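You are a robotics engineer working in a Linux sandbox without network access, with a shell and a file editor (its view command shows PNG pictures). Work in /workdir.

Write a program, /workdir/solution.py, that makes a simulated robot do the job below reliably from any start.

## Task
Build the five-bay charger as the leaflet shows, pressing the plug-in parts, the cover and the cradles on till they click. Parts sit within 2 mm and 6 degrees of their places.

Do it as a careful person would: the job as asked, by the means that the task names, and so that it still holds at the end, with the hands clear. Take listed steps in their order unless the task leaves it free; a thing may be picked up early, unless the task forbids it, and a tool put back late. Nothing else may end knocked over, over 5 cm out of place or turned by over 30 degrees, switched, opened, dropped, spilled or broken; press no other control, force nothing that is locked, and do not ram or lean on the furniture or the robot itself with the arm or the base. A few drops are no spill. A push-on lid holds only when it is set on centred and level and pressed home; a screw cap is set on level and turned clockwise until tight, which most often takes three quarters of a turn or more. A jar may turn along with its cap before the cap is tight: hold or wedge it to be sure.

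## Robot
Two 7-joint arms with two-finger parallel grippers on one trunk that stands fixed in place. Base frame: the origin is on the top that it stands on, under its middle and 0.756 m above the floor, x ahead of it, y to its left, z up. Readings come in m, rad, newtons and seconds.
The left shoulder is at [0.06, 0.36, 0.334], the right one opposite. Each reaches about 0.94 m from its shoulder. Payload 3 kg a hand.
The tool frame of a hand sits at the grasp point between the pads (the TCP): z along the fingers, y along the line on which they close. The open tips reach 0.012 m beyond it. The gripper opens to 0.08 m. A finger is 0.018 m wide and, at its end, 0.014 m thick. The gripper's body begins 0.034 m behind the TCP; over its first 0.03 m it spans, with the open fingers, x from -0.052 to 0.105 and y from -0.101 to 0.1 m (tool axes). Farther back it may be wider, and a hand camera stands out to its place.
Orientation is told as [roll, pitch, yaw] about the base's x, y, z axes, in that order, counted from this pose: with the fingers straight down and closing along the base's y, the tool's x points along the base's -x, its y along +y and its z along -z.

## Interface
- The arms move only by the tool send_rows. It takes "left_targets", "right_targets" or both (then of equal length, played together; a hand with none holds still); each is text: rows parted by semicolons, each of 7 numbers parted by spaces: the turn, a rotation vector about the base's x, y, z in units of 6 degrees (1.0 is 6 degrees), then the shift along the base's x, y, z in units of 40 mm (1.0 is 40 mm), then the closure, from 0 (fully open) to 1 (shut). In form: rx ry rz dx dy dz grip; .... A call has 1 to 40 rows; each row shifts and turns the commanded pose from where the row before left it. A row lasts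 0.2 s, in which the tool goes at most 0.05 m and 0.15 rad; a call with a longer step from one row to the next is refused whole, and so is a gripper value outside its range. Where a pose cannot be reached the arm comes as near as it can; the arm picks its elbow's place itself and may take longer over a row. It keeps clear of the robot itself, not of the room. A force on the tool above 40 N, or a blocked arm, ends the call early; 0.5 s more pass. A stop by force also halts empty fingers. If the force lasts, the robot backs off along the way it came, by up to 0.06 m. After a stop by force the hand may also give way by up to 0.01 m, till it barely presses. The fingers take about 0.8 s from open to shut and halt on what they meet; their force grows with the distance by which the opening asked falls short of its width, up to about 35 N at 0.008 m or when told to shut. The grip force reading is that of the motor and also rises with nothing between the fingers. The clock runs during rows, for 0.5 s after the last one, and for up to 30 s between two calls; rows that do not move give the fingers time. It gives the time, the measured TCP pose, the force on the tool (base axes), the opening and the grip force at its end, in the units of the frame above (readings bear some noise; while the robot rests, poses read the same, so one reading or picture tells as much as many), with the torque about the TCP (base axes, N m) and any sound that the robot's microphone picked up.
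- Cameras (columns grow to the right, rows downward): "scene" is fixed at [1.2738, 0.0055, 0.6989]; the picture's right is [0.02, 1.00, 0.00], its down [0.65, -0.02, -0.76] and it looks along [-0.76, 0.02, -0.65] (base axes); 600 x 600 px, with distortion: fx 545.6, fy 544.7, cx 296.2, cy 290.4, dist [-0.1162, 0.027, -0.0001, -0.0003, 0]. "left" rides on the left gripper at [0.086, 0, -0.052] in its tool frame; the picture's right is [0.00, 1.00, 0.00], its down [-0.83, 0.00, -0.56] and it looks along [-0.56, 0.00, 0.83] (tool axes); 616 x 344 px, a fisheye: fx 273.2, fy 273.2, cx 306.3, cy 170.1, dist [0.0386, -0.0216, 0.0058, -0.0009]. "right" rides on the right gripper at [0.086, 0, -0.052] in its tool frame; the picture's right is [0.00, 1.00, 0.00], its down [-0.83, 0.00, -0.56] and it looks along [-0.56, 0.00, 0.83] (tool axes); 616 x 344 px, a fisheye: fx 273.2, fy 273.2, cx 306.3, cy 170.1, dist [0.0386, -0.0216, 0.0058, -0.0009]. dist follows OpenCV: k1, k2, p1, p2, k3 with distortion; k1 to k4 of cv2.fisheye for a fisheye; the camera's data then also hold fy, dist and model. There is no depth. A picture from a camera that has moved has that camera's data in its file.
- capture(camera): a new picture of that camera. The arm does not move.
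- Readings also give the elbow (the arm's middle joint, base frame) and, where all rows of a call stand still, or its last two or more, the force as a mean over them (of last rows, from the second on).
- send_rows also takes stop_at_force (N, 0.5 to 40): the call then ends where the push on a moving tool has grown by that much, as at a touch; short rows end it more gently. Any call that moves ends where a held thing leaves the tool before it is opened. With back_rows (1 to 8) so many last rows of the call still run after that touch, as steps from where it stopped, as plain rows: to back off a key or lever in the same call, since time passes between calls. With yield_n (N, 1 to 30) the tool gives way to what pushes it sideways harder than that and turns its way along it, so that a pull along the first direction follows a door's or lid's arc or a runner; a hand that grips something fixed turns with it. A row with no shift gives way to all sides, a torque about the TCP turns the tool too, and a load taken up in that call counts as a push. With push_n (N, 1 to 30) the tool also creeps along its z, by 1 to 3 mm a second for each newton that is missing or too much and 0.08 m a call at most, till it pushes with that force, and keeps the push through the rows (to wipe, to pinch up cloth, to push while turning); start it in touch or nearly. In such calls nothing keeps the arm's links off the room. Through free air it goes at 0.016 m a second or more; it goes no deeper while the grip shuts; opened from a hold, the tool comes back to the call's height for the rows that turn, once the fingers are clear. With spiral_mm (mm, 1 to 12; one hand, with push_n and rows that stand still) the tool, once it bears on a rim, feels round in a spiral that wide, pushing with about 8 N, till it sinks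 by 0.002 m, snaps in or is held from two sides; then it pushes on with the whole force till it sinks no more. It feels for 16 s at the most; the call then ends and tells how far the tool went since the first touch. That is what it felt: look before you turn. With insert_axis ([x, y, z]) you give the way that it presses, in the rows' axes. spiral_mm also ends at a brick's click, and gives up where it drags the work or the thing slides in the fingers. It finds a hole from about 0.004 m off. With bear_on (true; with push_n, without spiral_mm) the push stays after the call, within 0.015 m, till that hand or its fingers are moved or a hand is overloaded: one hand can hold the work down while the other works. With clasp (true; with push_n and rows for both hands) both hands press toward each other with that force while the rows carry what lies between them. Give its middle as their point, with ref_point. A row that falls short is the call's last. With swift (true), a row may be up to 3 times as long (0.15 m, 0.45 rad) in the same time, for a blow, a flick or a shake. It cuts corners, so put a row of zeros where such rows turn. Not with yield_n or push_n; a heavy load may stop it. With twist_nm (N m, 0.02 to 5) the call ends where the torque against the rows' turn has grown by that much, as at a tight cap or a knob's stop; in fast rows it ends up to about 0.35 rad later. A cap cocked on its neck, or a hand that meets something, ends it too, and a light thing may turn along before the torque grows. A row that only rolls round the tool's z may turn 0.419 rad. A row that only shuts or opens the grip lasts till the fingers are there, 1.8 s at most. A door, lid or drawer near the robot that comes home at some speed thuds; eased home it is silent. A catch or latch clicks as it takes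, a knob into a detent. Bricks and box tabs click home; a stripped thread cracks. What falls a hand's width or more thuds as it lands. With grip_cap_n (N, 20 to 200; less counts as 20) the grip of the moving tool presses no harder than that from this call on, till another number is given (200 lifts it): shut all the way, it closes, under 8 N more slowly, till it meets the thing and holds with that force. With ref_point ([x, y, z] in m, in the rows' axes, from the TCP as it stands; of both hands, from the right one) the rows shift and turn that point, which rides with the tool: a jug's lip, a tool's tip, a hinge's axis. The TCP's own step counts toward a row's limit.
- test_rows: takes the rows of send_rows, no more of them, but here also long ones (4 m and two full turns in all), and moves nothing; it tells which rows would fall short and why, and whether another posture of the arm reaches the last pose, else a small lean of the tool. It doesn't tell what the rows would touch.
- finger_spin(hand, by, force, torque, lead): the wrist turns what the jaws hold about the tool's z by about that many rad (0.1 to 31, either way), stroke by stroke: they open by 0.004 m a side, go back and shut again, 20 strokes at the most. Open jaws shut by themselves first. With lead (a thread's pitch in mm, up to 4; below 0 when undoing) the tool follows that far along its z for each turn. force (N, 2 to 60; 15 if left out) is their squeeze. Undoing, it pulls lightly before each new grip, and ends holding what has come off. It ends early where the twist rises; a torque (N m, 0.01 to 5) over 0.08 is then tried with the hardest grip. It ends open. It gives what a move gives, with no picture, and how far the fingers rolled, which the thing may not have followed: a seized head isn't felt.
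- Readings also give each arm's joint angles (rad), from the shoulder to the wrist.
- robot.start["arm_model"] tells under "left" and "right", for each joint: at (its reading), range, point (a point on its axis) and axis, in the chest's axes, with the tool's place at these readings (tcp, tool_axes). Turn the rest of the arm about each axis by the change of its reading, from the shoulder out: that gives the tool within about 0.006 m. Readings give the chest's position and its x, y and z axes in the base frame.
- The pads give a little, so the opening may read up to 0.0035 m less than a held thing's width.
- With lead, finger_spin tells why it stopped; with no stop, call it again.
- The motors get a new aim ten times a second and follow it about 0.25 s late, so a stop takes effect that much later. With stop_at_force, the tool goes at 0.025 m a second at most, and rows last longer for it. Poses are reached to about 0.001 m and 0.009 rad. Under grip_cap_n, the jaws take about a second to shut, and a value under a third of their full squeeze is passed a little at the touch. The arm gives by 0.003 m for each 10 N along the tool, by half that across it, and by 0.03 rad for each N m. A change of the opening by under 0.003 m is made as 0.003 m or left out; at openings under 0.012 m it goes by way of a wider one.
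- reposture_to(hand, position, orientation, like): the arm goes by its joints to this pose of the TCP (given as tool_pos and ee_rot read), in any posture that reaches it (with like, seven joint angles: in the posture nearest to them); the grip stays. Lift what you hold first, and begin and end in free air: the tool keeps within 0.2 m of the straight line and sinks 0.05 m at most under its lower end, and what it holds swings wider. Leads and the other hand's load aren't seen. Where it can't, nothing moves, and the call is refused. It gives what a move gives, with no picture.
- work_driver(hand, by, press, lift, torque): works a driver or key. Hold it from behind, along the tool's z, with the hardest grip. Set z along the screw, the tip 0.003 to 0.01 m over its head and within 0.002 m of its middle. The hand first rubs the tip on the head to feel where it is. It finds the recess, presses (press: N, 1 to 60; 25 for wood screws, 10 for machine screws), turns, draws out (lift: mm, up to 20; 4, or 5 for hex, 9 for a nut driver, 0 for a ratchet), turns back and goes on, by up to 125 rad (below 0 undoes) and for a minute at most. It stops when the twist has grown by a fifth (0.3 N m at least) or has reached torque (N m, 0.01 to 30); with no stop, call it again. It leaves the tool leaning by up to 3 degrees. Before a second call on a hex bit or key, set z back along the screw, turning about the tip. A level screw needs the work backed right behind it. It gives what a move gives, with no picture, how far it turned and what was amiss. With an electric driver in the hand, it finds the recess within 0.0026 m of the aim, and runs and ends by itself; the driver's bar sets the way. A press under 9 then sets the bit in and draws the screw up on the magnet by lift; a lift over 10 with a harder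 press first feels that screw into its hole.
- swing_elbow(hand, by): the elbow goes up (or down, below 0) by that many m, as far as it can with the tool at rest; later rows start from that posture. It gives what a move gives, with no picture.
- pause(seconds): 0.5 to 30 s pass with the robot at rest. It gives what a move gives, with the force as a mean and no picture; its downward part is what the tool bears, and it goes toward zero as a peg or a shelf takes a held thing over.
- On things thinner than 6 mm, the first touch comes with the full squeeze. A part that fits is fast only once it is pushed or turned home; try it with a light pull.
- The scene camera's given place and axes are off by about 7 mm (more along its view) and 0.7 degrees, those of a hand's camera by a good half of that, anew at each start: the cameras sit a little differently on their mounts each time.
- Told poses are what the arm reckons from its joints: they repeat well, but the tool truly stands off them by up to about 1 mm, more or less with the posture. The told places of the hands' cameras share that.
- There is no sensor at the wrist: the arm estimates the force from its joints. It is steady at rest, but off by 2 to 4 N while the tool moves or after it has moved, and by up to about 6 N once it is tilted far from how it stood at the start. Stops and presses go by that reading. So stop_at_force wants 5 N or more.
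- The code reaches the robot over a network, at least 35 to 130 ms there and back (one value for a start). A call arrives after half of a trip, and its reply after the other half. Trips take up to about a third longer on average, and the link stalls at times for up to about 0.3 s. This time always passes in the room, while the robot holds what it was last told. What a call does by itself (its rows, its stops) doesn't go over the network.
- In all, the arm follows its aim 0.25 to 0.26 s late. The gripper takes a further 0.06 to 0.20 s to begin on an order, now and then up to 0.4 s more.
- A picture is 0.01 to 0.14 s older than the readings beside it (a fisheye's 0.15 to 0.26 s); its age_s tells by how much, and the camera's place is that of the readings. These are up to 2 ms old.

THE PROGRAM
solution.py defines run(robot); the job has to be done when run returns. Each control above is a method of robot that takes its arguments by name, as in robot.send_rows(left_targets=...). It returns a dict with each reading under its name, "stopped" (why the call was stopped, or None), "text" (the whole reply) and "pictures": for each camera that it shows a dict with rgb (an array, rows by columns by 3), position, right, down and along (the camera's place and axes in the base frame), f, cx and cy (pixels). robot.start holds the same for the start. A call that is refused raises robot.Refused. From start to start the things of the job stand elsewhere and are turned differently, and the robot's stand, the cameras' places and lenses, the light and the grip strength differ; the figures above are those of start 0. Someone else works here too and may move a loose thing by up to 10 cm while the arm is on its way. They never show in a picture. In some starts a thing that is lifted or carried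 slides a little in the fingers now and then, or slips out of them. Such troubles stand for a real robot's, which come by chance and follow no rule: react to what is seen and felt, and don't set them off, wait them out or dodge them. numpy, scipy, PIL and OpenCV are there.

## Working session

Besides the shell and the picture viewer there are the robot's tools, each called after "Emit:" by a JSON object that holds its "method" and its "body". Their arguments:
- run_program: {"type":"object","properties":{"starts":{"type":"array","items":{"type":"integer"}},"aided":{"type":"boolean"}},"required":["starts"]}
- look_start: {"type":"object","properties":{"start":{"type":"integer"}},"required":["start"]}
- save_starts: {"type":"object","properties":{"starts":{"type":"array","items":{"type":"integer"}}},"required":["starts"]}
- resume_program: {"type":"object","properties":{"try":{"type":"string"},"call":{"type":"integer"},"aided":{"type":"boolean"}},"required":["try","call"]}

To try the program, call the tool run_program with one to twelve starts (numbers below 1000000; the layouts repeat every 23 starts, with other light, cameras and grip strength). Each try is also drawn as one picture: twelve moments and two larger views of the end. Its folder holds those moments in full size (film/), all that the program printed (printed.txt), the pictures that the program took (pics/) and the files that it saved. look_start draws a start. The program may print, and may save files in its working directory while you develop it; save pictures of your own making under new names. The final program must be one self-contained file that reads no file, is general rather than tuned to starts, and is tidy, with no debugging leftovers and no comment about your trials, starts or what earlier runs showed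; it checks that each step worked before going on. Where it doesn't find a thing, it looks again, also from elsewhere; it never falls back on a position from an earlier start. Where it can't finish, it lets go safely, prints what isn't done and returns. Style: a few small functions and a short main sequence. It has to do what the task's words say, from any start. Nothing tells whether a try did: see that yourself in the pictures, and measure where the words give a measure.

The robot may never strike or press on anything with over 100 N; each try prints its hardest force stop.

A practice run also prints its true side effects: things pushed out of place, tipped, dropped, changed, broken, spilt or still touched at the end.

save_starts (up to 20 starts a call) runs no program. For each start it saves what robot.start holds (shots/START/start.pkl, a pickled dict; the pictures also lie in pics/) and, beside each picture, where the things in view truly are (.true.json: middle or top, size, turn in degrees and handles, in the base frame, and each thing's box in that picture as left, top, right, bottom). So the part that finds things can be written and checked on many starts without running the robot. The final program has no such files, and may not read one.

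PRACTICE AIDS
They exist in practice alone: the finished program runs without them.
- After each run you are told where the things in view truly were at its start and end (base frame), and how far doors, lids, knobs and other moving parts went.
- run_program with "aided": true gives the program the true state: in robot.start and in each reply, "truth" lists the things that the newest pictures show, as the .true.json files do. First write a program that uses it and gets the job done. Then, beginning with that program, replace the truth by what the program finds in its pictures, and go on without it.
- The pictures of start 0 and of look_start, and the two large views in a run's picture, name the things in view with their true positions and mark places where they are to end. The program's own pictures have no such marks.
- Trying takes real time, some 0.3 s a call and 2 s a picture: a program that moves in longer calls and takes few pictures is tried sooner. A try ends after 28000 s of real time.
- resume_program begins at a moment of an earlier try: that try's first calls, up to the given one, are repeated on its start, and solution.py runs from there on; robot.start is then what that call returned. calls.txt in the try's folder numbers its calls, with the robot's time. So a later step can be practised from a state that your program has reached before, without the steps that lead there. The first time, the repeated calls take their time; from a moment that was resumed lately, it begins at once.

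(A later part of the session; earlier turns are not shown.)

```bash
cd /workdir; wc -l src/*.py; cat src/10_geometry.py src/20_models.py
```

```text
  120 src/10_geometry.py
  164 src/20_models.py
  183 src/30_vision.py
  140 src/40_arm.py
   79 src/50_finding.py
  152 src/55_parts.py
  191 src/60_bench.py
  137 src/70_planning.py
  227 src/80_skills.py
 1393 total
"""Build the five-bay charger.

Lengths are in mm, angles in rad, and poses are 4 x 4 matrices. Every thing is a union of
boxes, which serves both to find it in the pictures and to keep the hands clear of it.
"""
import collections
import contextlib
import functools
import itertools

import cv2
import numpy as np
from scipy.ndimage import gaussian_filter, grey_opening
from scipy.optimize import least_squares
from scipy.spatial import ConvexHull
from scipy.spatial.transform import Rotation

X, Y, Z = np.eye(3)
DEG = np.pi / 180
inv, norm = np.linalg.inv, np.linalg.norm


# ---------------------------------------------------------------- geometry

def pose(place=(0, 0, 0), turn=(0, 0, 0)):
    """A pose from a place and a rotation vector or matrix."""
    out = np.eye(4)
    turn = np.asarray(turn, float)
    out[:3, :3] = turn if turn.ndim == 2 else cv2.Rodrigues(turn)[0]
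    out[:3, 3] = place
    return out


def apply(frame, points):
    return np.asarray(points, float) @ frame[:3, :3].T + frame[:3, 3]


def nudged(frame, step):
    """The pose turned about its own origin by step[:3] and shifted by step[3:]."""
    return pose(frame[:3, 3] + step[3:], pose(turn=step[:3])[:3, :3] @ frame[:3, :3])


def offset(start, end):
    """The step that nudges one pose into another."""
    turn = Rotation.from_matrix(end[:3, :3] @ start[:3, :3].T).as_rotvec()
    return np.r_[turn, end[:3, 3] - start[:3, 3]]


def raised(frame, height):
    return pose(Z * height) @ frame


def levelled(frame):
    return pose(frame[:3, 3], Z * np.arctan2(frame[1, 0], frame[0, 0]))


def unit(vectors):
    return vectors / (norm(vectors, axis=-1, keepdims=True) + 1e-12)


def box(half_x, half_y, bottom, top, x=0, y=0):
    return [[(x - half_x, x + half_x), (y - half_y, y + half_y), (bottom, top)]]


def ring(half_x, half_y, wall, bottom, top, x=0, y=0):
    """Four walls round an opening of the given half size."""
    return [part for side in (-1, 1) for part in
            box(wall / 2, half_y + wall, bottom, top, x + side * (half_x + wall / 2), y)
            + box(half_x + wall, wall / 2, bottom, top, x, y + side * (half_y + wall / 2))]


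def distance(boxes, points):
    """Signed distance from each point to the nearest box."""
    flat = np.ascontiguousarray(points.reshape(-1, 3).T)
    beyond = np.maximum(boxes[:, :, :1] - flat, flat - boxes[:, :, 1:])
    return (norm(np.maximum(beyond, 0), axis=1) + np.minimum(beyond.max(1), 0)).min(0).reshape(points.shape[:-1])


def blocked(boxes, eye, points):
    """Whether a box lies between the eye and each point."""
    sight = points - eye
    length = norm(sight, axis=1, keepdims=True)
    pace = (length / np.where(abs(sight) < 1e-9, 1e-9, sight)).astype(np.float32)
    enter, leave = 0, (length - 0.3).astype(np.float32)
    for axis in range(3):
        low, high = ((boxes[:, axis] + (0.03, -0.03) - eye[axis]).T.astype(np.float32))[:, None] * pace[:, axis, None]
        enter, leave = np.maximum(enter, np.minimum(low, high)), np.minimum(leave, np.maximum(low, high))
    return (enter < leave).any(1)


def edges_of(boxes, density):
    """Points on the outer edges of a union of boxes, each with the spans of its two faces."""
    found = []
    for limits, axis in itertools.product(boxes, range(3)):
        count = int(np.ceil(np.ptp(limits[axis]) ** 0.6 * density))
        spans = list(limits)
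        spans[axis] = limits[axis, 0] + (np.arange(count) + 0.5) / count * np.ptp(limits[axis])
        found += [(*point, axis) for point in itertools.product(*spans)]
    found = np.unique(np.round(found, 3), axis=0)
    points, ways = found[:, :3], np.eye(3)[found[:, 3].astype(int)]
    quarters = np.array([np.stack([a * np.roll(ways, 1, 1), b * np.roll(ways, 2, 1)], 1)
                         for a in (-1, 1) for b in (-1, 1)])
    probes = points + 0.02 * quarters.sum(2) + 0.011 * ways
    solid = distance(boxes, probes) < 0
    outer = np.flatnonzero(solid.sum(0) == 1)
    quarter = solid.argmax(0)[outer]
    faces, inside = quarters[quarter, outer], probes[quarter, outer]
    goes_on = [distance(boxes, inside[:, None] + faces * reach) < 0 for reach in np.arange(0.25, 10, 0.5)]
    return points[outer], faces * np.cumprod(goes_on, 0).sum(0)[..., None] / 2


def skin_of(boxes, step):
    """Points spread over the faces of boxes."""
    points = []
    for limits in boxes:
        axes = [np.linspace(*span, int(np.ceil(np.ptp(span) / step)) + 1) for span in limits]
        grid = np.stack(np.meshgrid(*axes), -1).reshape(-1, 3)
        points.append(grid[distance(limits[None], grid) > -1e-6])
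    return np.concatenate(points)


# ---------------------------------------------------------------- the kit

SIGHTS = unit(skin_of(np.array(box(3, 3, -3, 3)), 1.2))


class Shape:
    """Pieces, whose edges show in a picture, and plain boxes, which only take up room."""

    def __init__(self, name, pieces, plain=(), density=2.0, corners=None, bevel=0.0, colour=None):
        self.name, self.bevel, self.colour = name, bevel, colour
        self.boxes = np.array(sum(pieces, []) + list(plain), float)
        self.points, self.faces = map(np.concatenate, zip(*(edges_of(np.array(p, float), density) for p in pieces)))
        if corners:
            inset = corners - abs(self.points[:, :2])
            sharp = ~((inset > -0.2) & (inset < 5)).all(1)
            self.points, self.faces = self.points[sharp], self.faces[sharp]
        self.low, self.high = self.boxes[:, :, 0].min(0), self.boxes[:, :, 1].max(0)
        self.bounds = np.c_[self.low, self.high][None]
        self.middle, self.radius = (self.low + self.high) / 2, float(norm(self.high - self.low)) / 2

    def outlines(self):
        """For each of the SIGHTS, 60 of the edge points that show from there."""
        shown = [np.flatnonzero(~blocked(self.boxes, self.middle + sight * 8 * self.radius, self.points))
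                 for sight in SIGHTS]
        return np.array([points[np.linspace(0, len(points) - 1, 60).astype(int)] for points in shown])


class Part(Shape):
    """A shape to be built in.

    ups are its directions that may point up where it lies, rests those it may be set down with.
    Each of its handles is a box and the axes to grip it along. It goes depth mm into its
    seats on the shape called host, and snaps tells whether it must then be pressed till it clicks.
    """

    def __init__(self, name, colour, pieces, plain=(), *, ups, rests, handles, host, seats, depth,
                 snaps=False, twofold=False, **options):
        super().__init__(name, pieces, plain, colour=colour, **options)
        self.ups, self.rests, self.handles = unit(np.array(ups, float)), rests, handles
        self.host, self.seats, self.depth, self.snaps = host, [pose(seat) for seat in seats], depth, snaps
        self.twins = [pose(turn=Z * turn) for turn in (0, np.pi)[:1 + twofold]]
        self.overlook = 190 if self.radius > 100 else 110  # the height from which a camera measures it well
        self.solid = Shape(name, [self.bounds.tolist()], density=0.01, colour=colour)
        skin = np.unique(skin_of(self.boxes, min(6, self.radius / 4)).round(1), axis=0)
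        sides = ConvexHull(skin).equations
        self.hull = skin[(skin @ sides[:, :3].T + sides[:, 3]).max(1) > -0.1]


class Thing:
    """A shape in a pose, and how sure the pictures are of it."""

    def __init__(self, shape, frame):
        self.shape, self.pose, self.merit = shape, frame, 1.0

    @property
    def middle(self):
        return apply(self.pose, self.shape.middle)


SIDES = (-1, 1)
BAYS = (-92, -46, 0, 46, 92)
NESTS = list(itertools.product((180, 238, 296), (-15, 45)))

# The kit's frame: origin on the tray under the middle of the base, x towards the inlet's notch.
BASE = Shape("base", [
    box(1.25, 29, 0, 20, -123.75) + box(125, 29, 0, 2.5) + box(5.5, 8, 0, 5, 119.5)
    + [b for s in SIDES for b in box(125, 1.25, 0, 20, 0, s * 27.75) + box(1.25, 10.5, 0, 20, 123.75, s * 18.5)]],
    [b for s in SIDES for b in ring(35.4, 8.4, 1.5, 0, 5.5, s * 50) + box(3.5, 3.5, 0, 13, s * 103, 14)
     + box(3.5, 3.5, 0, 13, s * 103, -14) + box(1.8, 1.8, 0, 19, s * 103, -14)], 1.0, (125, 29), colour="black")
FITTINGS = Shape("stops, nests and rails on the tray", [
    [b for s in SIDES for t in SIDES
     for b in box(10.8, 3.7, 0, 7.7, s * 122.85, t * 33.9) + box(3.7, 10.8, 0, 7.7, s * 129.95, t * 26.8)],
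    [b for x, y in NESTS for b in ring(6, 4, 4, 0, 8, x, y)]],
    [b for s in SIDES for b in box(3, 26, 0, 8, s * 70, 93) + box(3, 36, 0, 4, s * 69, 177)], 1.0, colour="black")
TRAY = Shape("tray", [box(349.3, 149.25, -9, 0, 0, 75)], density=1)
LANDMARKS = (BASE, FITTINGS, TRAY)
LEAFLET = Shape("leaflet", [box(210, 152, -2, 0, 0, 152)], density=1)
TABLE = Shape("table", [box(2000, 2000, -500, -9)], density=0.01)
OUT_OF_BOUNDS = Shape("space off the table's corner", [box(400, 400, 0, 2000, -930, -640)], density=0.01)
POLE = Shape("pole between the arms", [box(55, 55, 0, 1200)], density=0.01)

INLET = Part("power inlet", "blue",
             [box(4.08, 11, 0, 14.5, -2.92) + box(1.25, 11, 0, 14.5, 5.75) + box(7, 7.7, 0, 14.5)],
             ups=[Z, X, -X, Y], rests=[Z, X, -X, Y, -Y], handles=[(box(7, 11, 0, 14.5), [X, Y, Z])],
             host=BASE, seats=[(120.9, 0, 5)], depth=15)
BAR = Part("ballast bar", "grey", [box(35, 8, 0, 10)],
           ups=[Z, Y], rests=[Z, Y], handles=[(box(35, 8, 0, 10), [X, Y, Z])],
           host=BASE, seats=[(s * 50, 0, 2.5) for s in SIDES], depth=3, twofold=True)
BOARD = Part("circuit board", "green",
             [box(109, 20, 0, 1.6), box(7.3, 5.3, 1.6, 8.6, -23, -11)] + [box(7.3, 5.3, 1.6, 8.6, x, 6) for x in BAYS],
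             ups=[Z], rests=[], handles=[(box(7.3, 5.3, 1.6, 8.6, 0, 6), [X])],
             host=BASE, seats=[(0, 0, 13)], depth=6, density=1.2)
MODULE = Part("controller module", "grey", [box(11, 7, 0, 8), box(5, 3, -5, 0)], box(4, 2, -6, 0),
              ups=[Z, -Z, Y, X, (0, 6, 4.8), (6, 0, 6.8)], rests=[X, -X, Y, -Y, -Z],
              handles=[(box(11, 7, 0, 8), [X, Y])],
              host=BOARD, seats=[(-23, -11, 21.6)], depth=6, snaps=True, twofold=True, bevel=0.22)
BLOCK = Part("contact block", "orange",
             [box(7, 6, 0, 10), box(5, 3, -5, 0), box(0.7, 0.7, 10, 18.3, -3.25) + box(0.7, 0.7, 10, 18.3, 3.25)],
             box(4, 2, -6, 0), ups=[Y, X, Z], rests=[Y, -Y, X, -X],
             handles=[(box(7, 6, 0, 10), [X, Y]), (box(4, 0.7, -6, 18.3), [Z])],
             host=BOARD, seats=[(x, 6, 21.6) for x in BAYS], depth=6, snaps=True, twofold=True, bevel=0.22)
COVER = Part("cover", "grey",
             [ring(122.5, 26.5, 2.5, 0, 16) + [b for x in BAYS for b in ring(14, 18, 10, 14, 16, x)]
              + [b for s in SIDES for b in box(5, 28, 14, 16, s * 119)]],
             [b for s in SIDES for b in box(120, 0.7, -4, 0, 0, s * 25.5)],
             ups=[Z], rests=[], handles=[(box(32, 10, 14, 16), [X]), (box(10, 29, 0, 16), [Y])],
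             host=BASE, seats=[(0, 0, 20)], depth=4, snaps=True, density=1.2, corners=(125, 29))
STRIPE = np.linspace((-105, -26, 16), (105, -26, 16))  # the green line along the front of the cover
CRADLE = Part("cradle", "black", [ring(16.5, 21.5, 2.5, 0, 12.5) + box(19, 24, 0, 2) + box(16, 1.25, 0, 23, 0, 22.75)],
              box(13.7, 17.7, -6, 0), ups=[Z, X, -X, Y, -Y, (0, 1, -4.4)], rests=[Z, X, -X, Y, -Y],
              handles=[(box(19, 24, 0, 12.5), [X, Y])],
              host=COVER, seats=[(x, 0, 36) for x in BAYS], depth=6, snaps=True, corners=(19, 24))

# The hand, in the tool's frame; a finger's frame lies on its pad.
MOUNT = pose((86, 0, -52), -Y * 34.16 * DEG) @ pose(turn=Z * 90 * DEG)
FINGER = Shape("finger", [box(8.85, 4.75, -5.6, 9.4, 0, 4.75), box(8.85, 2.4, -5.6, 9.4, 0, 11.9)],
               box(5, 7, 9.4, 11.5, 0, 7.2) + box(9.5, 6, -15, -6.5, 0, 15) + box(10.5, 7, -36, -15, 0, 20))
PALM = Shape("palm", [box(14, 101, -50, -34) + box(21, 102, -70, -50) + box(28, 103, -100, -70)
                      + box(15, 16, -82, -45, -37) + box(40, 12, -100, -70, 60)], density=0.01)
CLAW = Shape("room that a finger takes", [box(8.75, 7.25, -6.5, 12, 0, 7.25)], FINGER.boxes[-2:].tolist(), 0.01)
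CAMERA = Shape("camera", [box(12, 12, -25, -1)], density=0.01)


def fingers(opening, shape=CLAW):
    return [Thing(shape, pose(turn=Z * turn) @ pose(Y * opening / 2)) for turn in (0, np.pi)]


def placed(frame, things):
    return [Thing(thing.shape, frame @ thing.pose) for thing in things]


WRIST = [Thing(PALM, np.eye(4)), Thing(CAMERA, MOUNT)]


def gaps(points, things, limit):
    """The distance from each point to the nearest of the things, or the limit if that is less."""
    found = np.full(points.shape[:-1], float(limit))
    for thing in things:
        local = apply(inv(thing.pose), points)
        near = distance(thing.shape.bounds, local) < limit
        found[near] = np.minimum(found[near], distance(thing.shape.boxes, local[near]))
    return found


def room_for(riders, frames, things, limit):
    """For each frame, the least gap between the things and those that ride on it, or the limit if that is less."""
    boxes = frames[:, None] @ [rider.pose @ pose(limits.mean(1)) for rider in riders for limits in rider.shape.boxes]
    halves = np.concatenate([np.ptp(rider.shape.boxes, axis=2) / 2 for rider in riders])
    found = np.full(len(frames), float(limit))
    centres, radii = boxes[..., :3, 3].copy(), norm(halves, axis=1) + limit
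    for thing in things:
        back, sizes = inv(thing.pose), np.ptp(thing.shape.boxes, axis=2) / 2
        frame, n = np.nonzero(distance(thing.shape.bounds, apply(back, centres)) < radii)
        local = back @ boxes[frame, n]
        spans, middles = local[:, :3, :3] * halves[n, None], thing.shape.boxes.mean(2)
        b, a = np.nonzero(np.all([abs(local[:, i, 3] - middles[:, i, None]) - sizes[:, i, None]
                                  < abs(spans[:, i]) @ np.ones(3) + limit for i in range(3)], 0))
        own = local[a, :3, :3].mT
        axes = unit(np.hstack([own, own * 0 + np.eye(3)] + [own @ np.cross(np.eye(3), axis) for axis in (X, Y, Z)]))
        gap = abs(axes @ (local[a, :3, 3] - middles[b])[..., None]) - abs(axes) @ sizes[b, :, None]
        np.minimum.at(found, frame[a], (gap[..., 0] - abs(axes @ spans[a]) @ np.ones(3)).max(1))
    return found
```

```bash
cd /workdir; cat src/30_vision.py src/40_arm.py
```

```text
# ---------------------------------------------------------------- fitting shapes to pictures

NEAR = (6, 4, 3, 2, 2, 1.5, 1.5)
WIDE = (16, 14, 12, 10, 8, 6) + NEAR


def told_pose(picture):
    left, _, right = np.linalg.svd(np.c_[picture["right"], picture["down"], picture["along"]])
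    return pose(np.array(picture["position"]) * 1000, left @ right)


class View:
    """A picture, the pose of its camera, and the parts of the hand that stand in front of it."""

    def __init__(self, picture, frame, own=()):
        self.picture, self.pose, self.own, self.grains = picture, frame, list(own), {}
        self.light = cv2.GaussianBlur((picture["rgb"] / np.float32(255)) ** 2.2, (0, 0), 0.7)
        self.image = 255 * self.light ** (1 / 2.2)
        self.focus = np.array([picture["f"], picture["fy"]])
        self.centre = np.array([picture["cx"], picture["cy"]])
        self.fisheye = picture["model"] == "fisheye"
        self.bend = np.array(picture["dist"])[[3, 2, 1, 0] if self.fisheye else [4, 1, 0]]

    @property
    def eye(self):
        return self.pose[:3, 3]

    def project(self, points):
        local = (points - self.eye) @ self.pose[:3, :3]
        aside = np.hypot(local[..., 0], local[..., 1]) + 1e-9
        angle = np.arctan2(aside, local[..., 2])
        angle = np.minimum(angle, 1.7) if self.fisheye else np.tan(np.minimum(angle, 0.9))
        radius = angle * np.polyval(np.r_[self.bend, 1], angle ** 2)
        return local[..., :2] * (radius / aside)[..., None] * self.focus + self.centre

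    def slope(self, points):
        """The pixels of points, and how they move per mm."""
        pixels = self.project(points)
        return pixels, np.stack([self.project(points + axis * 0.01) - pixels for axis in (X, Y, Z)], -1) * 100

    def grain(self, blur):
        """At each pixel, the doubled angle across an edge as a complex number, of size near 1 if the edge is clear."""
        blur = 1.5 ** max(-1, round(np.log(blur) / np.log(1.5)))
        if blur not in self.grains:
            image = cv2.GaussianBlur(self.image, (0, 0), blur)
            down, right = np.gradient(image * (1 + blur), axis=(0, 1))
            doubled = (right + 1j * down) ** 2
            self.grains[blur] = doubled.sum(2) / (abs(doubled).sum(2) + (4 + 0.1 * image.mean(2)) ** 2)
        return self.grains[blur]

    def sees(self, points, things):
        """Whether each point lies in the picture, hidden by none of the things."""
        pixels = self.project(points)
        seen = (pixels > 6).all(1) & (pixels < np.array(self.image.shape[1::-1]) - 7).all(1)
        if self.fisheye:
            seen &= norm(pixels - self.centre, axis=1) < 280
        for thing in placed(self.pose, self.own) + list(things):
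            near = np.flatnonzero(seen)
            near = near[norm(np.cross(unit(points[near] - self.eye), thing.middle - self.eye), axis=1)
                        < thing.shape.radius]
            if len(near):
                back = inv(thing.pose)
                seen[near] = ~blocked(thing.shape.boxes, apply(back, self.eye), apply(back, points[near]))
        return seen

    def facing(self, thing):
        """For each of the thing's edge points, how many of its two faces are turned to the camera."""
        sight = thing.shape.points - apply(inv(thing.pose), self.eye)
        return (np.einsum("nfj,nj->nf", thing.shape.faces, sight) > 0).sum(1)

    def edges(self, thing, others=()):
        """The thing's edge points that show here, bar those that a thin face crowds against another edge."""
        points, faces = apply(thing.pose, thing.shape.points), thing.shape.faces @ thing.pose[:3, :3].T
        slope, facing = self.slope(points)[1], self.facing(thing)
        along = np.einsum("nij,nj->ni", slope, unit(np.cross(faces[:, 0], faces[:, 1])))
        width = abs(np.einsum("ni,nij,nfj->nf", unit(along)[:, ::-1] * (1, -1), slope, faces))
        clear = (facing == 1) | ((facing == 2) & (width.min(1) > 3.5))
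        chosen = np.flatnonzero(clear & (norm(along, axis=1) > 0.2 * norm(slope, axis=(1, 2))))
        return chosen[self.sees(points[chosen], [thing] + [t for t in others if t is not thing])]

    def match(self, thing, chosen, reach):
        """For edge points: how their pixel moves with the pose, how far off the picture's edge is, its strength."""
        faces = thing.shape.faces[chosen]
        points = apply(thing.pose, thing.shape.points[chosen] + thing.shape.bevel * unit(faces).sum(1))
        pixels, slope = self.slope(points)
        along = unit(np.einsum("nij,nj->ni", slope, np.cross(faces[:, 0], faces[:, 1]) @ thing.pose[:3, :3].T))
        across = along[:, ::-1] * (1, -1)
        steps = np.arange(-np.ceil(reach) - 1.5, np.ceil(reach) + 1.6, 0.5)
        line = pixels[:, None] + across[:, None] * steps[:, None]
        profile = sum(sample(self.light, line + along[:, None] * shift) for shift in (-1.5, 0, 1.5)) / 3
        rise = norm(profile[:, 2:] - profile[:, :-2], axis=2)
        before, here, after = rise[:, :-2], rise[:, 1:-1], rise[:, 2:]
        contrast = ((here >= before) & (here > after)) * here / np.sqrt(abs(profile[:, 2:-2]).mean(2) + 0.005)
        best = np.arange(len(points)), (np.sqrt(contrast) * np.exp(-(steps[2:-2] / reach) ** 2)).argmax(1)
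        before, here, after, contrast = before[best], here[best], after[best], contrast[best]
        miss = steps[2:-2][best[1]] + (contrast > 0) * (after - before) / np.maximum(8 * here - 4 * (before + after), 1e-9)
        return points, np.einsum("ni,nij->nj", across, slope), miss, contrast ** 2 / (contrast ** 2 + 0.05 ** 2)


def sample(image, pixels):
    return cv2.remap(image, pixels.astype(np.float32), None, cv2.INTER_CUBIC, borderMode=cv2.BORDER_REPLICATE)


def spread(turn, shift, axes=np.eye(3)):
    """The weight of a guessed pose that may be off by so many degrees and mm about and along the axes."""
    both = np.kron(np.eye(2), axes[:3, :3])
    return both @ np.diag(1 / np.r_[np.ones(3) * turn * DEG, np.ones(3) * shift] ** 2) @ both.T


def fit(sightings, frame, prior, others=(), reaches=NEAR):
    """Move a frame, and the things that ride on it, till their edges lie on those in the views.

    sightings are pairs of a view and a thing. Returns the frame and the weight of the evidence.
    """
    now, weight = frame, np.zeros((6, 6))
    for turn, reach in enumerate(reaches):
        moved = placed(now @ inv(frame), [thing for _, thing in sightings])
        if turn % 3 == 0:
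            still = [t for t in others if not any(t is thing for _, thing in sightings)]
            shown = [view.edges(thing, still + [t for (v, _), t in zip(sightings, moved) if v is view])
                     for (view, _), thing in zip(sightings, moved)]
        weight, drive = np.zeros((6, 6)), prior @ offset(now, frame)
        for (view, _), thing, chosen in zip(sightings, moved, shown):
            if len(chosen):
                points, pull, miss, strength = view.match(thing, chosen, reach)
                rows = np.c_[np.cross(points - now[:3, 3], pull), pull]
                trust = strength / (1 + (3 * miss / reach) ** 2) * (1.5 / reach) ** 2
                weight += rows.T @ (rows * trust[:, None])
                drive += rows.T @ (trust * miss)
        now = nudged(now, np.linalg.solve(weight + prior, drive))
    return now, weight


def anchor(view, marks, prior, others):
    """Correct the pose of a view's camera by things whose poses are known."""
    seen, _ = fit([(view, mark) for mark in marks], view.pose, prior, others)
    view.pose = view.pose @ inv(seen) @ view.pose


def agreement(thing, views, others=()):
    """The share of the thing's edges that the views show in place. Its far ends count most, faint creases least."""
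    marks, weights = [], []
    for view in views:
        chosen = view.edges(thing, others)
        if len(chosen):
            _, pull, miss, strength = view.match(thing, chosen, 2.5)
            left = miss
            for _ in range(3):  # the camera may stand a little off its reckoned place
                trust = strength * np.exp(-(left / 2) ** 2) / len(miss)
                left = miss - pull @ np.linalg.solve(pull.T * trust @ pull + 0.2 * np.eye(3), pull.T * trust @ miss)
            marks += list(np.sqrt(strength) * np.exp(-left ** 2))
            excuse = 0.75 * (view.facing(thing)[chosen] == 2) * (1 - strength)
            weights += list((400 + norm(thing.shape.points[chosen] - thing.shape.middle, axis=1) ** 2) * (1 - excuse))
    return np.dot(marks, weights) / (sum(weights) + 2500)


def likeness(shape, frames, shifts, views, blur):
    """A quick score for the shape in each of the frames, moved by each of that frame's shifts."""
    total = 0
    for view in views:
        sight = view.eye - frames[:, :3, 3] - frames[:, :3, :3] @ shape.middle
        chosen = shape.outlines[(np.einsum("na,nab->nb", sight, frames[:, :3, :3]) @ SIGHTS.T).argmax(1)]
        pixels, slope = view.slope(shape.points[chosen] @ frames[:, :3, :3].mT + frames[:, None, :3, 3])
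        ways = np.cross(shape.faces[:, 0], shape.faces[:, 1])[chosen] @ frames[:, :3, :3].mT
        along = (unit(np.einsum("npia,npa->npi", slope, ways)) @ (1, -1j)).astype(np.complex64)
        grain = np.pad(view.grain(blur * view.focus[0] / norm(sight[0])), 1)
        column, row = (np.clip(pixels[:, None, :, i] + shifts @ slope[:, :, i].mT + 1.5, 0, grain.shape[1 - i] - 1)
                       .astype(int) for i in (0, 1))
        total = total - (grain[row, column] @ along[..., None] ** 2)[..., 0].real / chosen.shape[1]
    return total / len(views)


def likeliest(shape, frames, shifts, views, blur, count=1):
    """The best few of those poses, no two of them turned nearly alike."""
    shifts = np.broadcast_to(shifts, (len(frames), *shifts.shape[-2:]))
    scores = np.concatenate([likeness(shape, frames[n:n + 50], shifts[n:n + 50], views, blur)
                             for n in range(0, len(frames), 50)])
    found = []
    for n in np.argsort(-scores.max(1)):
        if len(found) < count and all(norm(offset(frames[n], other)[:3]) > 20 * DEG for other in found):
            found.append(pose(shifts[n, scores[n].argmax()]) @ frames[n])
    return found


# ---------------------------------------------------------------- an arm

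# Balls round the right arm stretched straight up, from its shoulder: link, x, y, z, radius.
BALLS = np.array([(1, 0, 0, 130, 65), (1, 0, 0, 230, 60), (2, 82, -50, 316, 68), (2, 82, 50, 316, 68),
                  (3, 0, 0, 400, 60), (3, 0, 0, 470, 60), (4, 0, 45, 520, 55), (4, 0, 85, 580, 40),
                  (4, 0, 90, 635, 40), (4, 0, 72, 700, 58), (5, 0, 0, 700, 55), (5, -85, 0, 670, 52),
                  (5, -85, 0, 715, 52), (6, -88, 0, 770, 50), (6, -133, -45, 782, 30)])


class Trouble(Exception):
    """A step did not go as meant."""


class Arm:
    """An arm's kinematics, its latest readings and its simple moves."""

    def __init__(self, robot, side):
        self.robot, self.side, self.mount = robot, side, MOUNT
        self.load, self.width, self.source, self.clicked = [], 0, None, False
        model, chest = robot.start["arm_model"][side], np.array(robot.start["chest position"])
        self.limits = np.array(model["range"]).T
        self.axes, self.pivots = unit(np.array(model["axis"])), (model["point"] + chest) * 1000
        stretch = self.links(-np.array([model["at"]]))[0]
        self.axes = np.einsum("jab,jb->ja", stretch[:, :3, :3], self.axes)
        self.pivots = np.array([apply(link, pivot) for link, pivot in zip(stretch, self.pivots)])
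        self.stretched = stretch[-1] @ pose((model["tcp"] + chest) * 1000, np.transpose(model["tool_axes"]))
        self.balls = self.pivots[0] + BALLS[:, 1:4] * (1, 1 if side == "right" else -1, 1)
        self.parked = np.array([0.35 if side == "right" else 0, -0.3, 0, 1.5, 0, 1.94, 0])
        self.read(robot.start)
        self.jaws = min(self.opening, 80)

    def links(self, joints):
        """For each posture, how each link has moved from the stretched arm."""
        moves = np.tile(np.eye(4), (len(joints), 7, 1, 1))
        for j, (axis, pivot) in enumerate(zip(self.axes, self.pivots)):
            cross, angle = np.cross(np.eye(3), axis), joints[:, j, None, None]
            moves[:, j, :3, :3] += np.sin(angle) * cross + (1 - np.cos(angle)) * (cross @ cross)
            moves[:, j, :3, 3] = pivot - moves[:, j, :3, :3] @ pivot
            if j:
                moves[:, j] = moves[:, j - 1] @ moves[:, j]
        return moves

    def tools(self, joints):
        return self.links(joints)[:, -1] @ self.stretched

    def body(self, joints):
        links = self.links(joints)[:, BALLS[:, 0]]
        return np.einsum("njab,jb->nja", links[..., :3, :3], self.balls) + links[..., :3, 3]

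    def solve(self, goals, start=None, swivel=0):
        """Elbow-up postures for the tool poses, and the strain of each, which is infinite if out of reach."""
        joints = np.tile([0, 0.4, 0, 1.8, 0, 0.9, 0] if start is None else start, (len(goals), 1))
        if start is None:
            way = goals[:, :3, 3] - 200 * goals[:, :3, 2] - self.pivots[0]
            joints[:, 0] = np.arctan2(way[:, 1], way[:, 0]) * self.axes[0, 2]
        for turn in range(26):
            links = self.links(joints)
            tools = links[:, -1] @ self.stretched
            axes, pivots = (np.einsum("njab,jb->nja", links[..., :3, :3], v) for v in (self.axes, self.pivots))
            levers = tools[:, None, :3, 3] - pivots - links[..., :3, 3]
            effect = np.concatenate([axes * 300, np.cross(axes, levers)], 2)
            twist = Rotation.from_matrix(goals[:, :3, :3] @ tools[:, :3, :3].mT).as_rotvec()
            miss = np.c_[twist * 300, (goals - tools)[:, :3, 3]]
            relax = (swivel - joints) * (0, 0, 0.6, 0, 0.3 * (swivel == 0), 0, 0) * (turn < 21 and start is None)
            rest = miss - np.einsum("nj,nja->na", relax, effect)
            step = relax + (effect @ np.linalg.solve(effect.mT @ effect + 200 * np.eye(6), rest[..., None]))[..., 0]
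            joints += step / np.maximum(1, abs(step[:, :6]).max(1, keepdims=True) / 0.4)
            joints[:, :6] = np.clip(joints[:, :6], *self.limits[:, :6])
            joints[:, 3] = np.maximum(joints[:, 3], 0.6)
        if start is None:
            joints[:, 6] -= np.round((joints[:, 6] - self.limits[:, 6].mean()) / (2 * np.pi)) * 2 * np.pi
        spare = np.minimum(joints - self.limits[0], self.limits[1] - joints)
        spare[:, 3] = np.minimum(spare[:, 3], joints[:, 3] - 0.5)
        strain = (np.maximum(0, 1 - spare / 0.5) ** 2).sum(1) * 3 + 0.3 * joints[:, 2] ** 2 + 0.15 * joints[:, 4] ** 2
        return joints, np.where((norm(miss, axis=1) < 1) & (spare.min(1) > 0.1), strain, np.inf)

    def read(self, reply):
        turn = Rotation.from_euler("xyz", reply[self.side + "_ee_rot"]).as_matrix() * (-1, 1, -1)
        self.reply, self.tool = reply, pose(np.array(reply[self.side + "_tool_pos"]) * 1000, turn)
        self.joints, self.force = np.array(reply[self.side + "_joint angles"]), np.array(reply[self.side + "_ft_force"])
        self.opening, heard = reply[self.side + "_opening"] * 1000, str(reply.get("heard"))
        if "snap" in heard or "pop" in heard:
            self.clicked = heard.rfind("snap") > heard.rfind("pop")
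        if self.load and self.opening < self.width - 5:
            raise Trouble(f"the {self.load.pop().shape.name} slipped out of the fingers")
        return not reply["stopped"]

    def rows(self, step, count, **options):
        """Send the same step so many times. Returns whether nothing stopped the arm."""
        row = " ".join(f"{value:.5f}" for value in (*step[:3] / (6 * DEG), *step[3:] / 40, 1 - self.jaws / 80))
        try:
            return self.read(self.robot.send_rows(**{self.side + "_targets": ";".join([row] * count)}, **options))
        except self.robot.Refused as refusal:
            raise Trouble(f"the {self.side} arm refused a move: {refusal}")

    def move(self, goal, pace=20, **options):
        """Go straight to a pose, by at most pace mm a row."""
        step = offset(self.tool, goal)
        count = min(40, int(max(norm(step[:3]) / 0.1, norm(step[3:]) / pace)) + 1)
        return self.rows(step / count, count, **options)

    def push(self, force, way=-Z, **options):
        """Push, and then relax where the tool has got to. Returns the force that it met."""
        self.rows(np.zeros(6), 12, push_n=force, insert_axis=unit(way).tolist(), **options)
        met = self.force
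        if not self.reposture(self.tool, self.joints):
            self.rows(np.zeros(6), 12, push_n=1, insert_axis=unit(way).tolist())
        return met

    def reposture(self, goal, joints):
        """Returns whether the robot took the order."""
        turn = Rotation.from_matrix(goal[:3, :3] * (-1, 1, -1)).as_euler("xyz")
        try:
            reply = self.robot.reposture_to(hand=self.side, position=(goal[:3, 3] / 1000).tolist(),
                                            orientation=turn.tolist(), like=joints.tolist())
        except self.robot.Refused:
            return False
        if not self.read(reply):
            raise Trouble(reply["stopped"])
        return True

    def swing(self, joints):
        """Go by the joints to a posture; in stages if the way curves widely or the robot declines it whole."""
        halfway = (self.joints + joints) / 2
        middle, goal = self.tools(np.array([halfway, joints]))
        bulge = (middle - (self.tool + goal) / 2)[:3, 3]
        if norm(bulge) < 170 and bulge[2] > -45 and self.reposture(goal, joints):
            return
        if abs(joints - self.joints).max() > 0.3:
            self.swing(halfway)
            self.swing(joints)
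        elif not self.move(goal):
            raise Trouble(self.reply["stopped"])

    def grip(self, jaws):
        if abs(min(jaws, 80) - self.jaws) > 0.5:
            self.jaws = min(jaws, 80)
            self.rows(np.zeros(6), 1)
```

```bash
cd /workdir; cat src/50_finding.py src/55_parts.py
```

```text
# ---------------------------------------------------------------- finding things

def grid(xs, ys, z=0):
    return np.stack(np.broadcast_arrays(*np.meshgrid(xs, ys), z), -1).astype(float)


def find_kit(view):
    """The pose of the light tray with the dark base on it, from a view in the robot's frame."""
    plan = sample(view.image[..., 0], view.project(grid(np.arange(-100, 1200, 4), np.arange(-600, 800, 4))))
    cells = grid(np.arange(-400, 401, 4), np.arange(-400, 401, 4))
    guesses = []
    for heading in np.arange(0, 360, 3) * DEG:
        local = apply(pose(TRAY.middle * (1, 1, 0), -Z * heading), cells)
        outside, base = distance(TRAY.boxes, local), distance(np.array(box(127, 31, 0, 1)), local)
        sketch = np.where(outside > 0, 0.4, base > 0).astype(np.float32)
        near = outside < 25
        sketch = near * (sketch - sketch[near].mean())
        _, score, _, corner = cv2.minMaxLoc(cv2.matchTemplate(plan, sketch, cv2.TM_CCORR))
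        guesses.append((score, pose((300 + 4 * corner[0], 4 * corner[1] - 200, 0), Z * heading)))
    best = max(guesses, key=lambda guess: guess[0])[1]
    options = []
    for turn in (0, np.pi):
        kit = best @ pose(turn=Z * turn) @ pose(-TRAY.middle * (1, 1, 0))
        kit, _ = fit([(view, Thing(shape, kit)) for shape in LANDMARKS], kit, spread((1, 1, 3), 12), reaches=WIDE)
        options.append((agreement(Thing(BASE, kit), [view]), kit))
    return max(options, key=lambda option: option[0])


def find_leaflet(view):
    """The leaflet that leans behind the tray, from a view in the kit's frame."""
    shifts, options = grid(np.arange(-150, 151, 6), np.arange(-10, 11, 5)).reshape(-1, 3), []
    for y in range(200, 340, 20):
        frames = np.array([pose((0, y, TABLE.high[2]), Z * turn * DEG) @ pose(turn=X * 60 * DEG) for turn in range(-24, 25, 2)])
        leaflet = Thing(LEAFLET, likeliest(LEAFLET, frames, shifts, [view], 6)[0])
        leaflet.pose, _ = fit([(view, leaflet)], leaflet.pose, spread((0.3, 0.3, 3), (20, 20, 1)), reaches=WIDE[3:])
        options.append((agreement(leaflet, [view]), leaflet))
    return max(options, key=lambda option: option[0])


def find_tcp(views):
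    """Where the point between the fingers lies in the frame of the camera that took the views."""
    views = [(View(view.picture, np.eye(4)), view.own) for view in views]
    shifts = np.array(list(itertools.product(np.arange(-12, 12.1, 1.5), repeat=3)))
    scores = sum(likeness(FINGER, finger.pose[None], shifts[None], [view], 1.2) for view, own in views for finger in own[:2])
    shift = pose(shifts[scores.argmax()])
    fingers = [(view, Thing(FINGER, shift @ finger.pose)) for view, own in views for finger in own[:2]]
    return fit(fingers, shift @ inv(MOUNT), spread(0.05, 3))[0][:3, 3]


def find_mount(views, tools, kit):
    """The true place of a hand camera on its tool, and of the kit, from views of the tray and the fingers."""
    tcp = find_tcp(views)
    mount = inv(pose(tcp, MOUNT[:3, :3].T))
    for view, tool in zip(views, tools):
        view.pose = inv(kit) @ tool @ mount
    turns = np.array([pose(turn=Z * turn * DEG) for turn in range(-2, 3)])
    shifts = np.array(list(itertools.product(np.arange(-44, 45, 4.0), repeat=3)))
    scores = sum(likeness(shape, turns, shifts, views, 4) for shape in LANDMARKS)
    turn, shift = np.unravel_index(scores.argmax(), scores.shape)
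    kit = kit @ pose(shifts[shift]) @ turns[turn]

    def misfit(steps):
        place, camera = nudged(kit, np.r_[0, 0, steps[:4]]), nudged(mount, steps[4:])
        misses = [root @ offset(seen, view.pose @ inv(tool @ camera) @ place)
                  for view, tool, (seen, root) in zip(views, tools, fits)]
        return np.r_[np.ravel(misses), 10 * apply(camera, tcp)]

    for reaches in (WIDE[3:], NEAR, NEAR[2:]):
        fits = []
        for view, tool in zip(views, tools):
            view.pose = inv(kit) @ tool @ mount
            seen, weight = fit([(view, Thing(shape, np.eye(4))) for shape in LANDMARKS], np.eye(4),
                               spread(0.3, 2), reaches=reaches)
            fits.append((seen, np.linalg.cholesky(inv(inv(weight + spread(90, 900)) + inv(spread(0.1, 0.5)))).T))
        steps = least_squares(misfit, np.zeros(10), loss="soft_l1", x_scale="jac").x
        kit, mount = nudged(kit, np.r_[0, 0, steps[:4]]), nudged(mount, steps[4:])
    return mount, kit, misfit(np.zeros(10)).std()


def tint(colours, name):
    """How surely, from 0 to 1, each colour is the named one."""
    red, green, blue = np.moveaxis(np.log(np.maximum(colours, 0) + 8), -1, 0)
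    bright = colours.mean(-1)
    neutral = np.minimum(3 - 10 * abs(blue - red + 0.05), 2 - 5 * abs(2 * green - red - blue - 0.04))
    tests = {"orange": (10 * (red - green) - 1.5, 10 * (green - blue) - 1),
             "blue": (10 * (blue + 0.6 * red - 1.6 * green) - 0.7, 10 * (blue - red) - 2),
             "green": (10 * (green - red) - 0.5, 10 * (green - blue)),
             "black": (neutral, (105 - bright) / 60),
             "grey": (neutral, (bright - 35) / 30)}
    return np.clip(np.minimum(*tests[name]), 0, 1)


def cues(part, cells, views, things):
    """A map of where such a part may lie: its colour, and corners that no known thing accounts for."""
    total, count, height = 0, 0.3, np.ptp(part.boxes[0, 2]) / 2 + 10 * (part.radius > 100) - 1
    for view in views:
        shown = view.sees(cells.reshape(-1, 3), things).reshape(cells.shape[:2]).astype(np.float32)
        shown = cv2.erode(shown, np.ones((3, 3))) * (200 / norm(cells - view.eye, axis=-1)) ** 2
        colours = sample(view.image, view.project(cells + Z * height))
        cue = tint(colours, part.colour)
        if part.colour == "grey":
            down, right = np.gradient(np.log(np.maximum(colours, 0).mean(2) + 20))
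            doubled = (shown > 0) * cue * (right + 1j * down) ** 2 / (right ** 2 + down ** 2 + 0.002)
            cue = gaussian_filter(abs(doubled), 3) - 0.8 * abs(gaussian_filter(doubled, 3))
        total, count = total + shown * cue, count + shown
    return gaussian_filter(total / count, part.radius / 6)


def floor_under(points, things):
    """The height of whatever lies level under each point."""
    heights = np.full(points.shape[:-1], TABLE.high[2])
    for thing in things:
        local = apply(inv(thing.pose), points)
        for (xs, ys, zs) in thing.shape.boxes if thing.pose[2, 2] > 0.99 and thing.shape.high[2] < 30 else ():
            over = (local[..., 0] > xs[0]) & (local[..., 0] < xs[1]) & (local[..., 1] > ys[0]) & (local[..., 1] < ys[1])
            heights[over] = np.maximum(heights[over], zs[1] + thing.pose[2, 3])
    return heights


def lying(part, up, heading):
    """The pose, about its middle, of a part that lies with the given direction up."""
    return pose(turn=Z * heading) @ pose(turn=Rotation.align_vectors([Z], [up])[0].as_matrix()) @ pose(-part.middle)


def share(colour, points, views, things):
    """How much of what the views show at the points is of that colour."""
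    colours = [sample(view.image, view.project(points)[None])[0, view.sees(points, things)] for view in views]
    return tint(np.concatenate(colours), colour).sum() / (sum(map(len, colours)) + 1)


def merit(thing, views, things):
    """How well the views bear a part out, in its edges and its colour."""
    part, things = thing.shape, [other for other in things if other is not thing]
    inside = apply(thing.pose, part.points + 0.2 * part.faces.sum(1))[::3]
    score = agreement(thing, views, things) * min(1, 0.4 + share(part.colour, inside, views, things))
    if part is COVER:
        score *= min(1, 0.7 + share("green", apply(thing.pose, STRIPE), views, things))
    return score


def oddness(thing, things):
    """A discount on a part's merit for leaning, lying upside down, floating, or sinking into what is under it."""
    lean = np.arccos(min(1, (abs(thing.shape.ups) @ abs(thing.pose[2, :3])).max()))
    others = [other for other in things if other is not thing] + [Thing(TABLE, np.eye(4))]
    gap = gaps(apply(thing.pose, thing.shape.hull), others, 5).min()
    return min(lean, 0.08) + 0.05 * (thing.pose[2, 2] < -0.5) + np.clip(0.1 * (abs(gap) - 1.5), 0, 0.3)


def surest(things):
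    return max(things, key=lambda thing: thing.merit)


def refine(part, frame, views, things, leaning):
    """The part as fitted to the views from a pose that is nearly right."""
    thing, prior = Thing(part, frame), spread(100 / part.radius, 3) if leaning else spread((0.5, 0.5, 10), (5, 5, 0.2))
    middle, _ = fit([(view, thing) for view in views], frame @ pose(part.middle), prior, things, (4, 3, 3, 2.5, 2.5))
    thing.pose = middle @ pose(-part.middle)
    thing.merit = merit(thing, views, things) - oddness(thing, things)
    return thing


def settle(part, frame, views, things, leaning):
    """Refine a rough pose, by ever finer trials and then by a fit."""
    free = (leaning, leaning, 1)
    turns = np.array(list(itertools.product(*[range(-n, n + 1) for n in free]))) * min(5, 200 / part.radius) * DEG
    shifts = np.array(list(itertools.product(range(-3, 4), range(-3, 4), range(-2 * leaning, 2 * leaning + 1))))
    for scale in (1, 0.5):
        frames = np.array([nudged(frame @ pose(part.middle), np.r_[turn * scale, 0, 0, 0]) for turn in turns])
        step = 0.04 * part.radius * scale
        frame = likeliest(part, frames @ pose(-part.middle), shifts * step, views, 0.6 * step)[0]
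    return refine(part, frame, views, things, leaning)


def recognise(part, spot, views, things, leaning):
    """The part that best explains the views, lying near the spot either flat or leaning."""
    rim = spot + grid(*[np.linspace(-0.7, 0.7, 3) * part.radius] * 2, 5).reshape(-1, 3)
    views = sorted(views, key=lambda view: -view.sees(rim, things).mean() * unit(view.eye - spot)[2] / norm(view.eye - spot))[:4]
    things = [t for t in things if norm(t.middle - spot) < t.shape.radius + part.radius + 60]
    headings = np.arange(0, 360, 12 if part.radius < 35 else 6) * DEG
    leans = [np.array([np.cos(way), np.sin(way), 0]) * lean * DEG
             for lean in (17, 34) for way in np.arange(0, 360, 1020 / lean) * DEG] if leaning else [Z * 0]
    frames = np.array([pose(spot, lean) @ lying(part, up, heading)
                       for lean in leans for up in part.ups[:1 if leaning else None] for heading in headings
                       if heading < 3.14 or abs(up[2]) < 1 or len(part.twins) == 1])
    span = np.arange(-2 * int(part.radius), 2 * int(part.radius) + 1)
    floor, reach = floor_under(spot + grid(span, span), things), 12 if part is BAR else 7
    shifts = np.tile(grid(*[np.arange(-reach, reach + 1) * 0.08 * part.radius] * 2).reshape(-1, 3), (len(frames), 1, 1))
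    for frame, moves in zip(frames, shifts):
        hull = apply(frame, part.hull)
        column, row = np.moveaxis((0.85 * (hull - spot) + moves[:, None] - span[0] + 0.5).astype(int)[..., :2], -1, 0)
        moves[:, 2] = (floor[row, column] - hull[:, 2]).max(1)
    rough = likeliest(part, frames, shifts, views, 0.05 * part.radius, 6)
    if not leaning and all(frame[2, 2] < 0.99 for frame in rough):
        upright = frames[:, 2, 2] > 0.99
        rough += likeliest(part, frames[upright], shifts[upright], views, 0.05 * part.radius)
    if part in (BOARD, COVER):  # they look much the same one bay further on
        rough, leaning = [frame @ pose(X * bay) for frame in rough[:2] for bay in BAYS], True
    options = sorted((settle(part, frame, views, things, leaning) for frame in rough), key=lambda thing: -thing.merit)
    if len(part.twins) == 1:
        options += [settle(part, thing.pose @ pose(turn=Z * np.pi), views, things, leaning)
                    for thing in options if thing.merit > options[0].merit - 0.2]
    return surest(options)


def find_parts(part, count, area, views, things, least, guesses=()):
    """Up to count such parts in the area or near the guesses, the surest first, down to the least merit."""
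    cells = grid(*(np.arange(low, high + 1, 2) for low, high in area))
    cells[..., 2] = 1 + grey_opening(floor_under(cells, [t for t in things if t.shape.colour != part.colour]), 8)
    cue, options = cues(part, cells, views, things), []
    for _ in range(count + 7):
        peak = np.unravel_index(cue.argmax(), cue.shape)
        if cue[peak] < 0.03 or sum(thing.merit > 0.65 for thing in options) >= count:
            break
        known = things + [thing for thing in options if thing.merit > 0.55]
        best = recognise(part, cells[peak], views, known, False)
        if best.merit < 0.65 and cue[peak] > 0.3:
            best = surest([best, recognise(part, cells[peak], views, known, True)])
        cue[norm(cells - cells[peak], axis=-1) < 0.7 * part.radius] = 0
        if best.merit > 0.55:
            cue[gaps(cells * (1, 1, 0) + Z * best.middle, [Thing(part.solid, best.pose)], 7) < 6] = 0
        options.append(best)
    options += [settle(part, guess.pose, views, things, True) for guess in guesses]
    for thing in options:
        thing.merit = merit(thing, views, things) - oddness(thing, things)
    found = []
    for thing in sorted(options, key=lambda thing: -thing.merit):
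        if thing.merit > least and gaps(thing.middle[None], [Thing(part.solid, t.pose) for t in found], 9)[0] > 2:
            found.append(thing)
    return found[:count]
```

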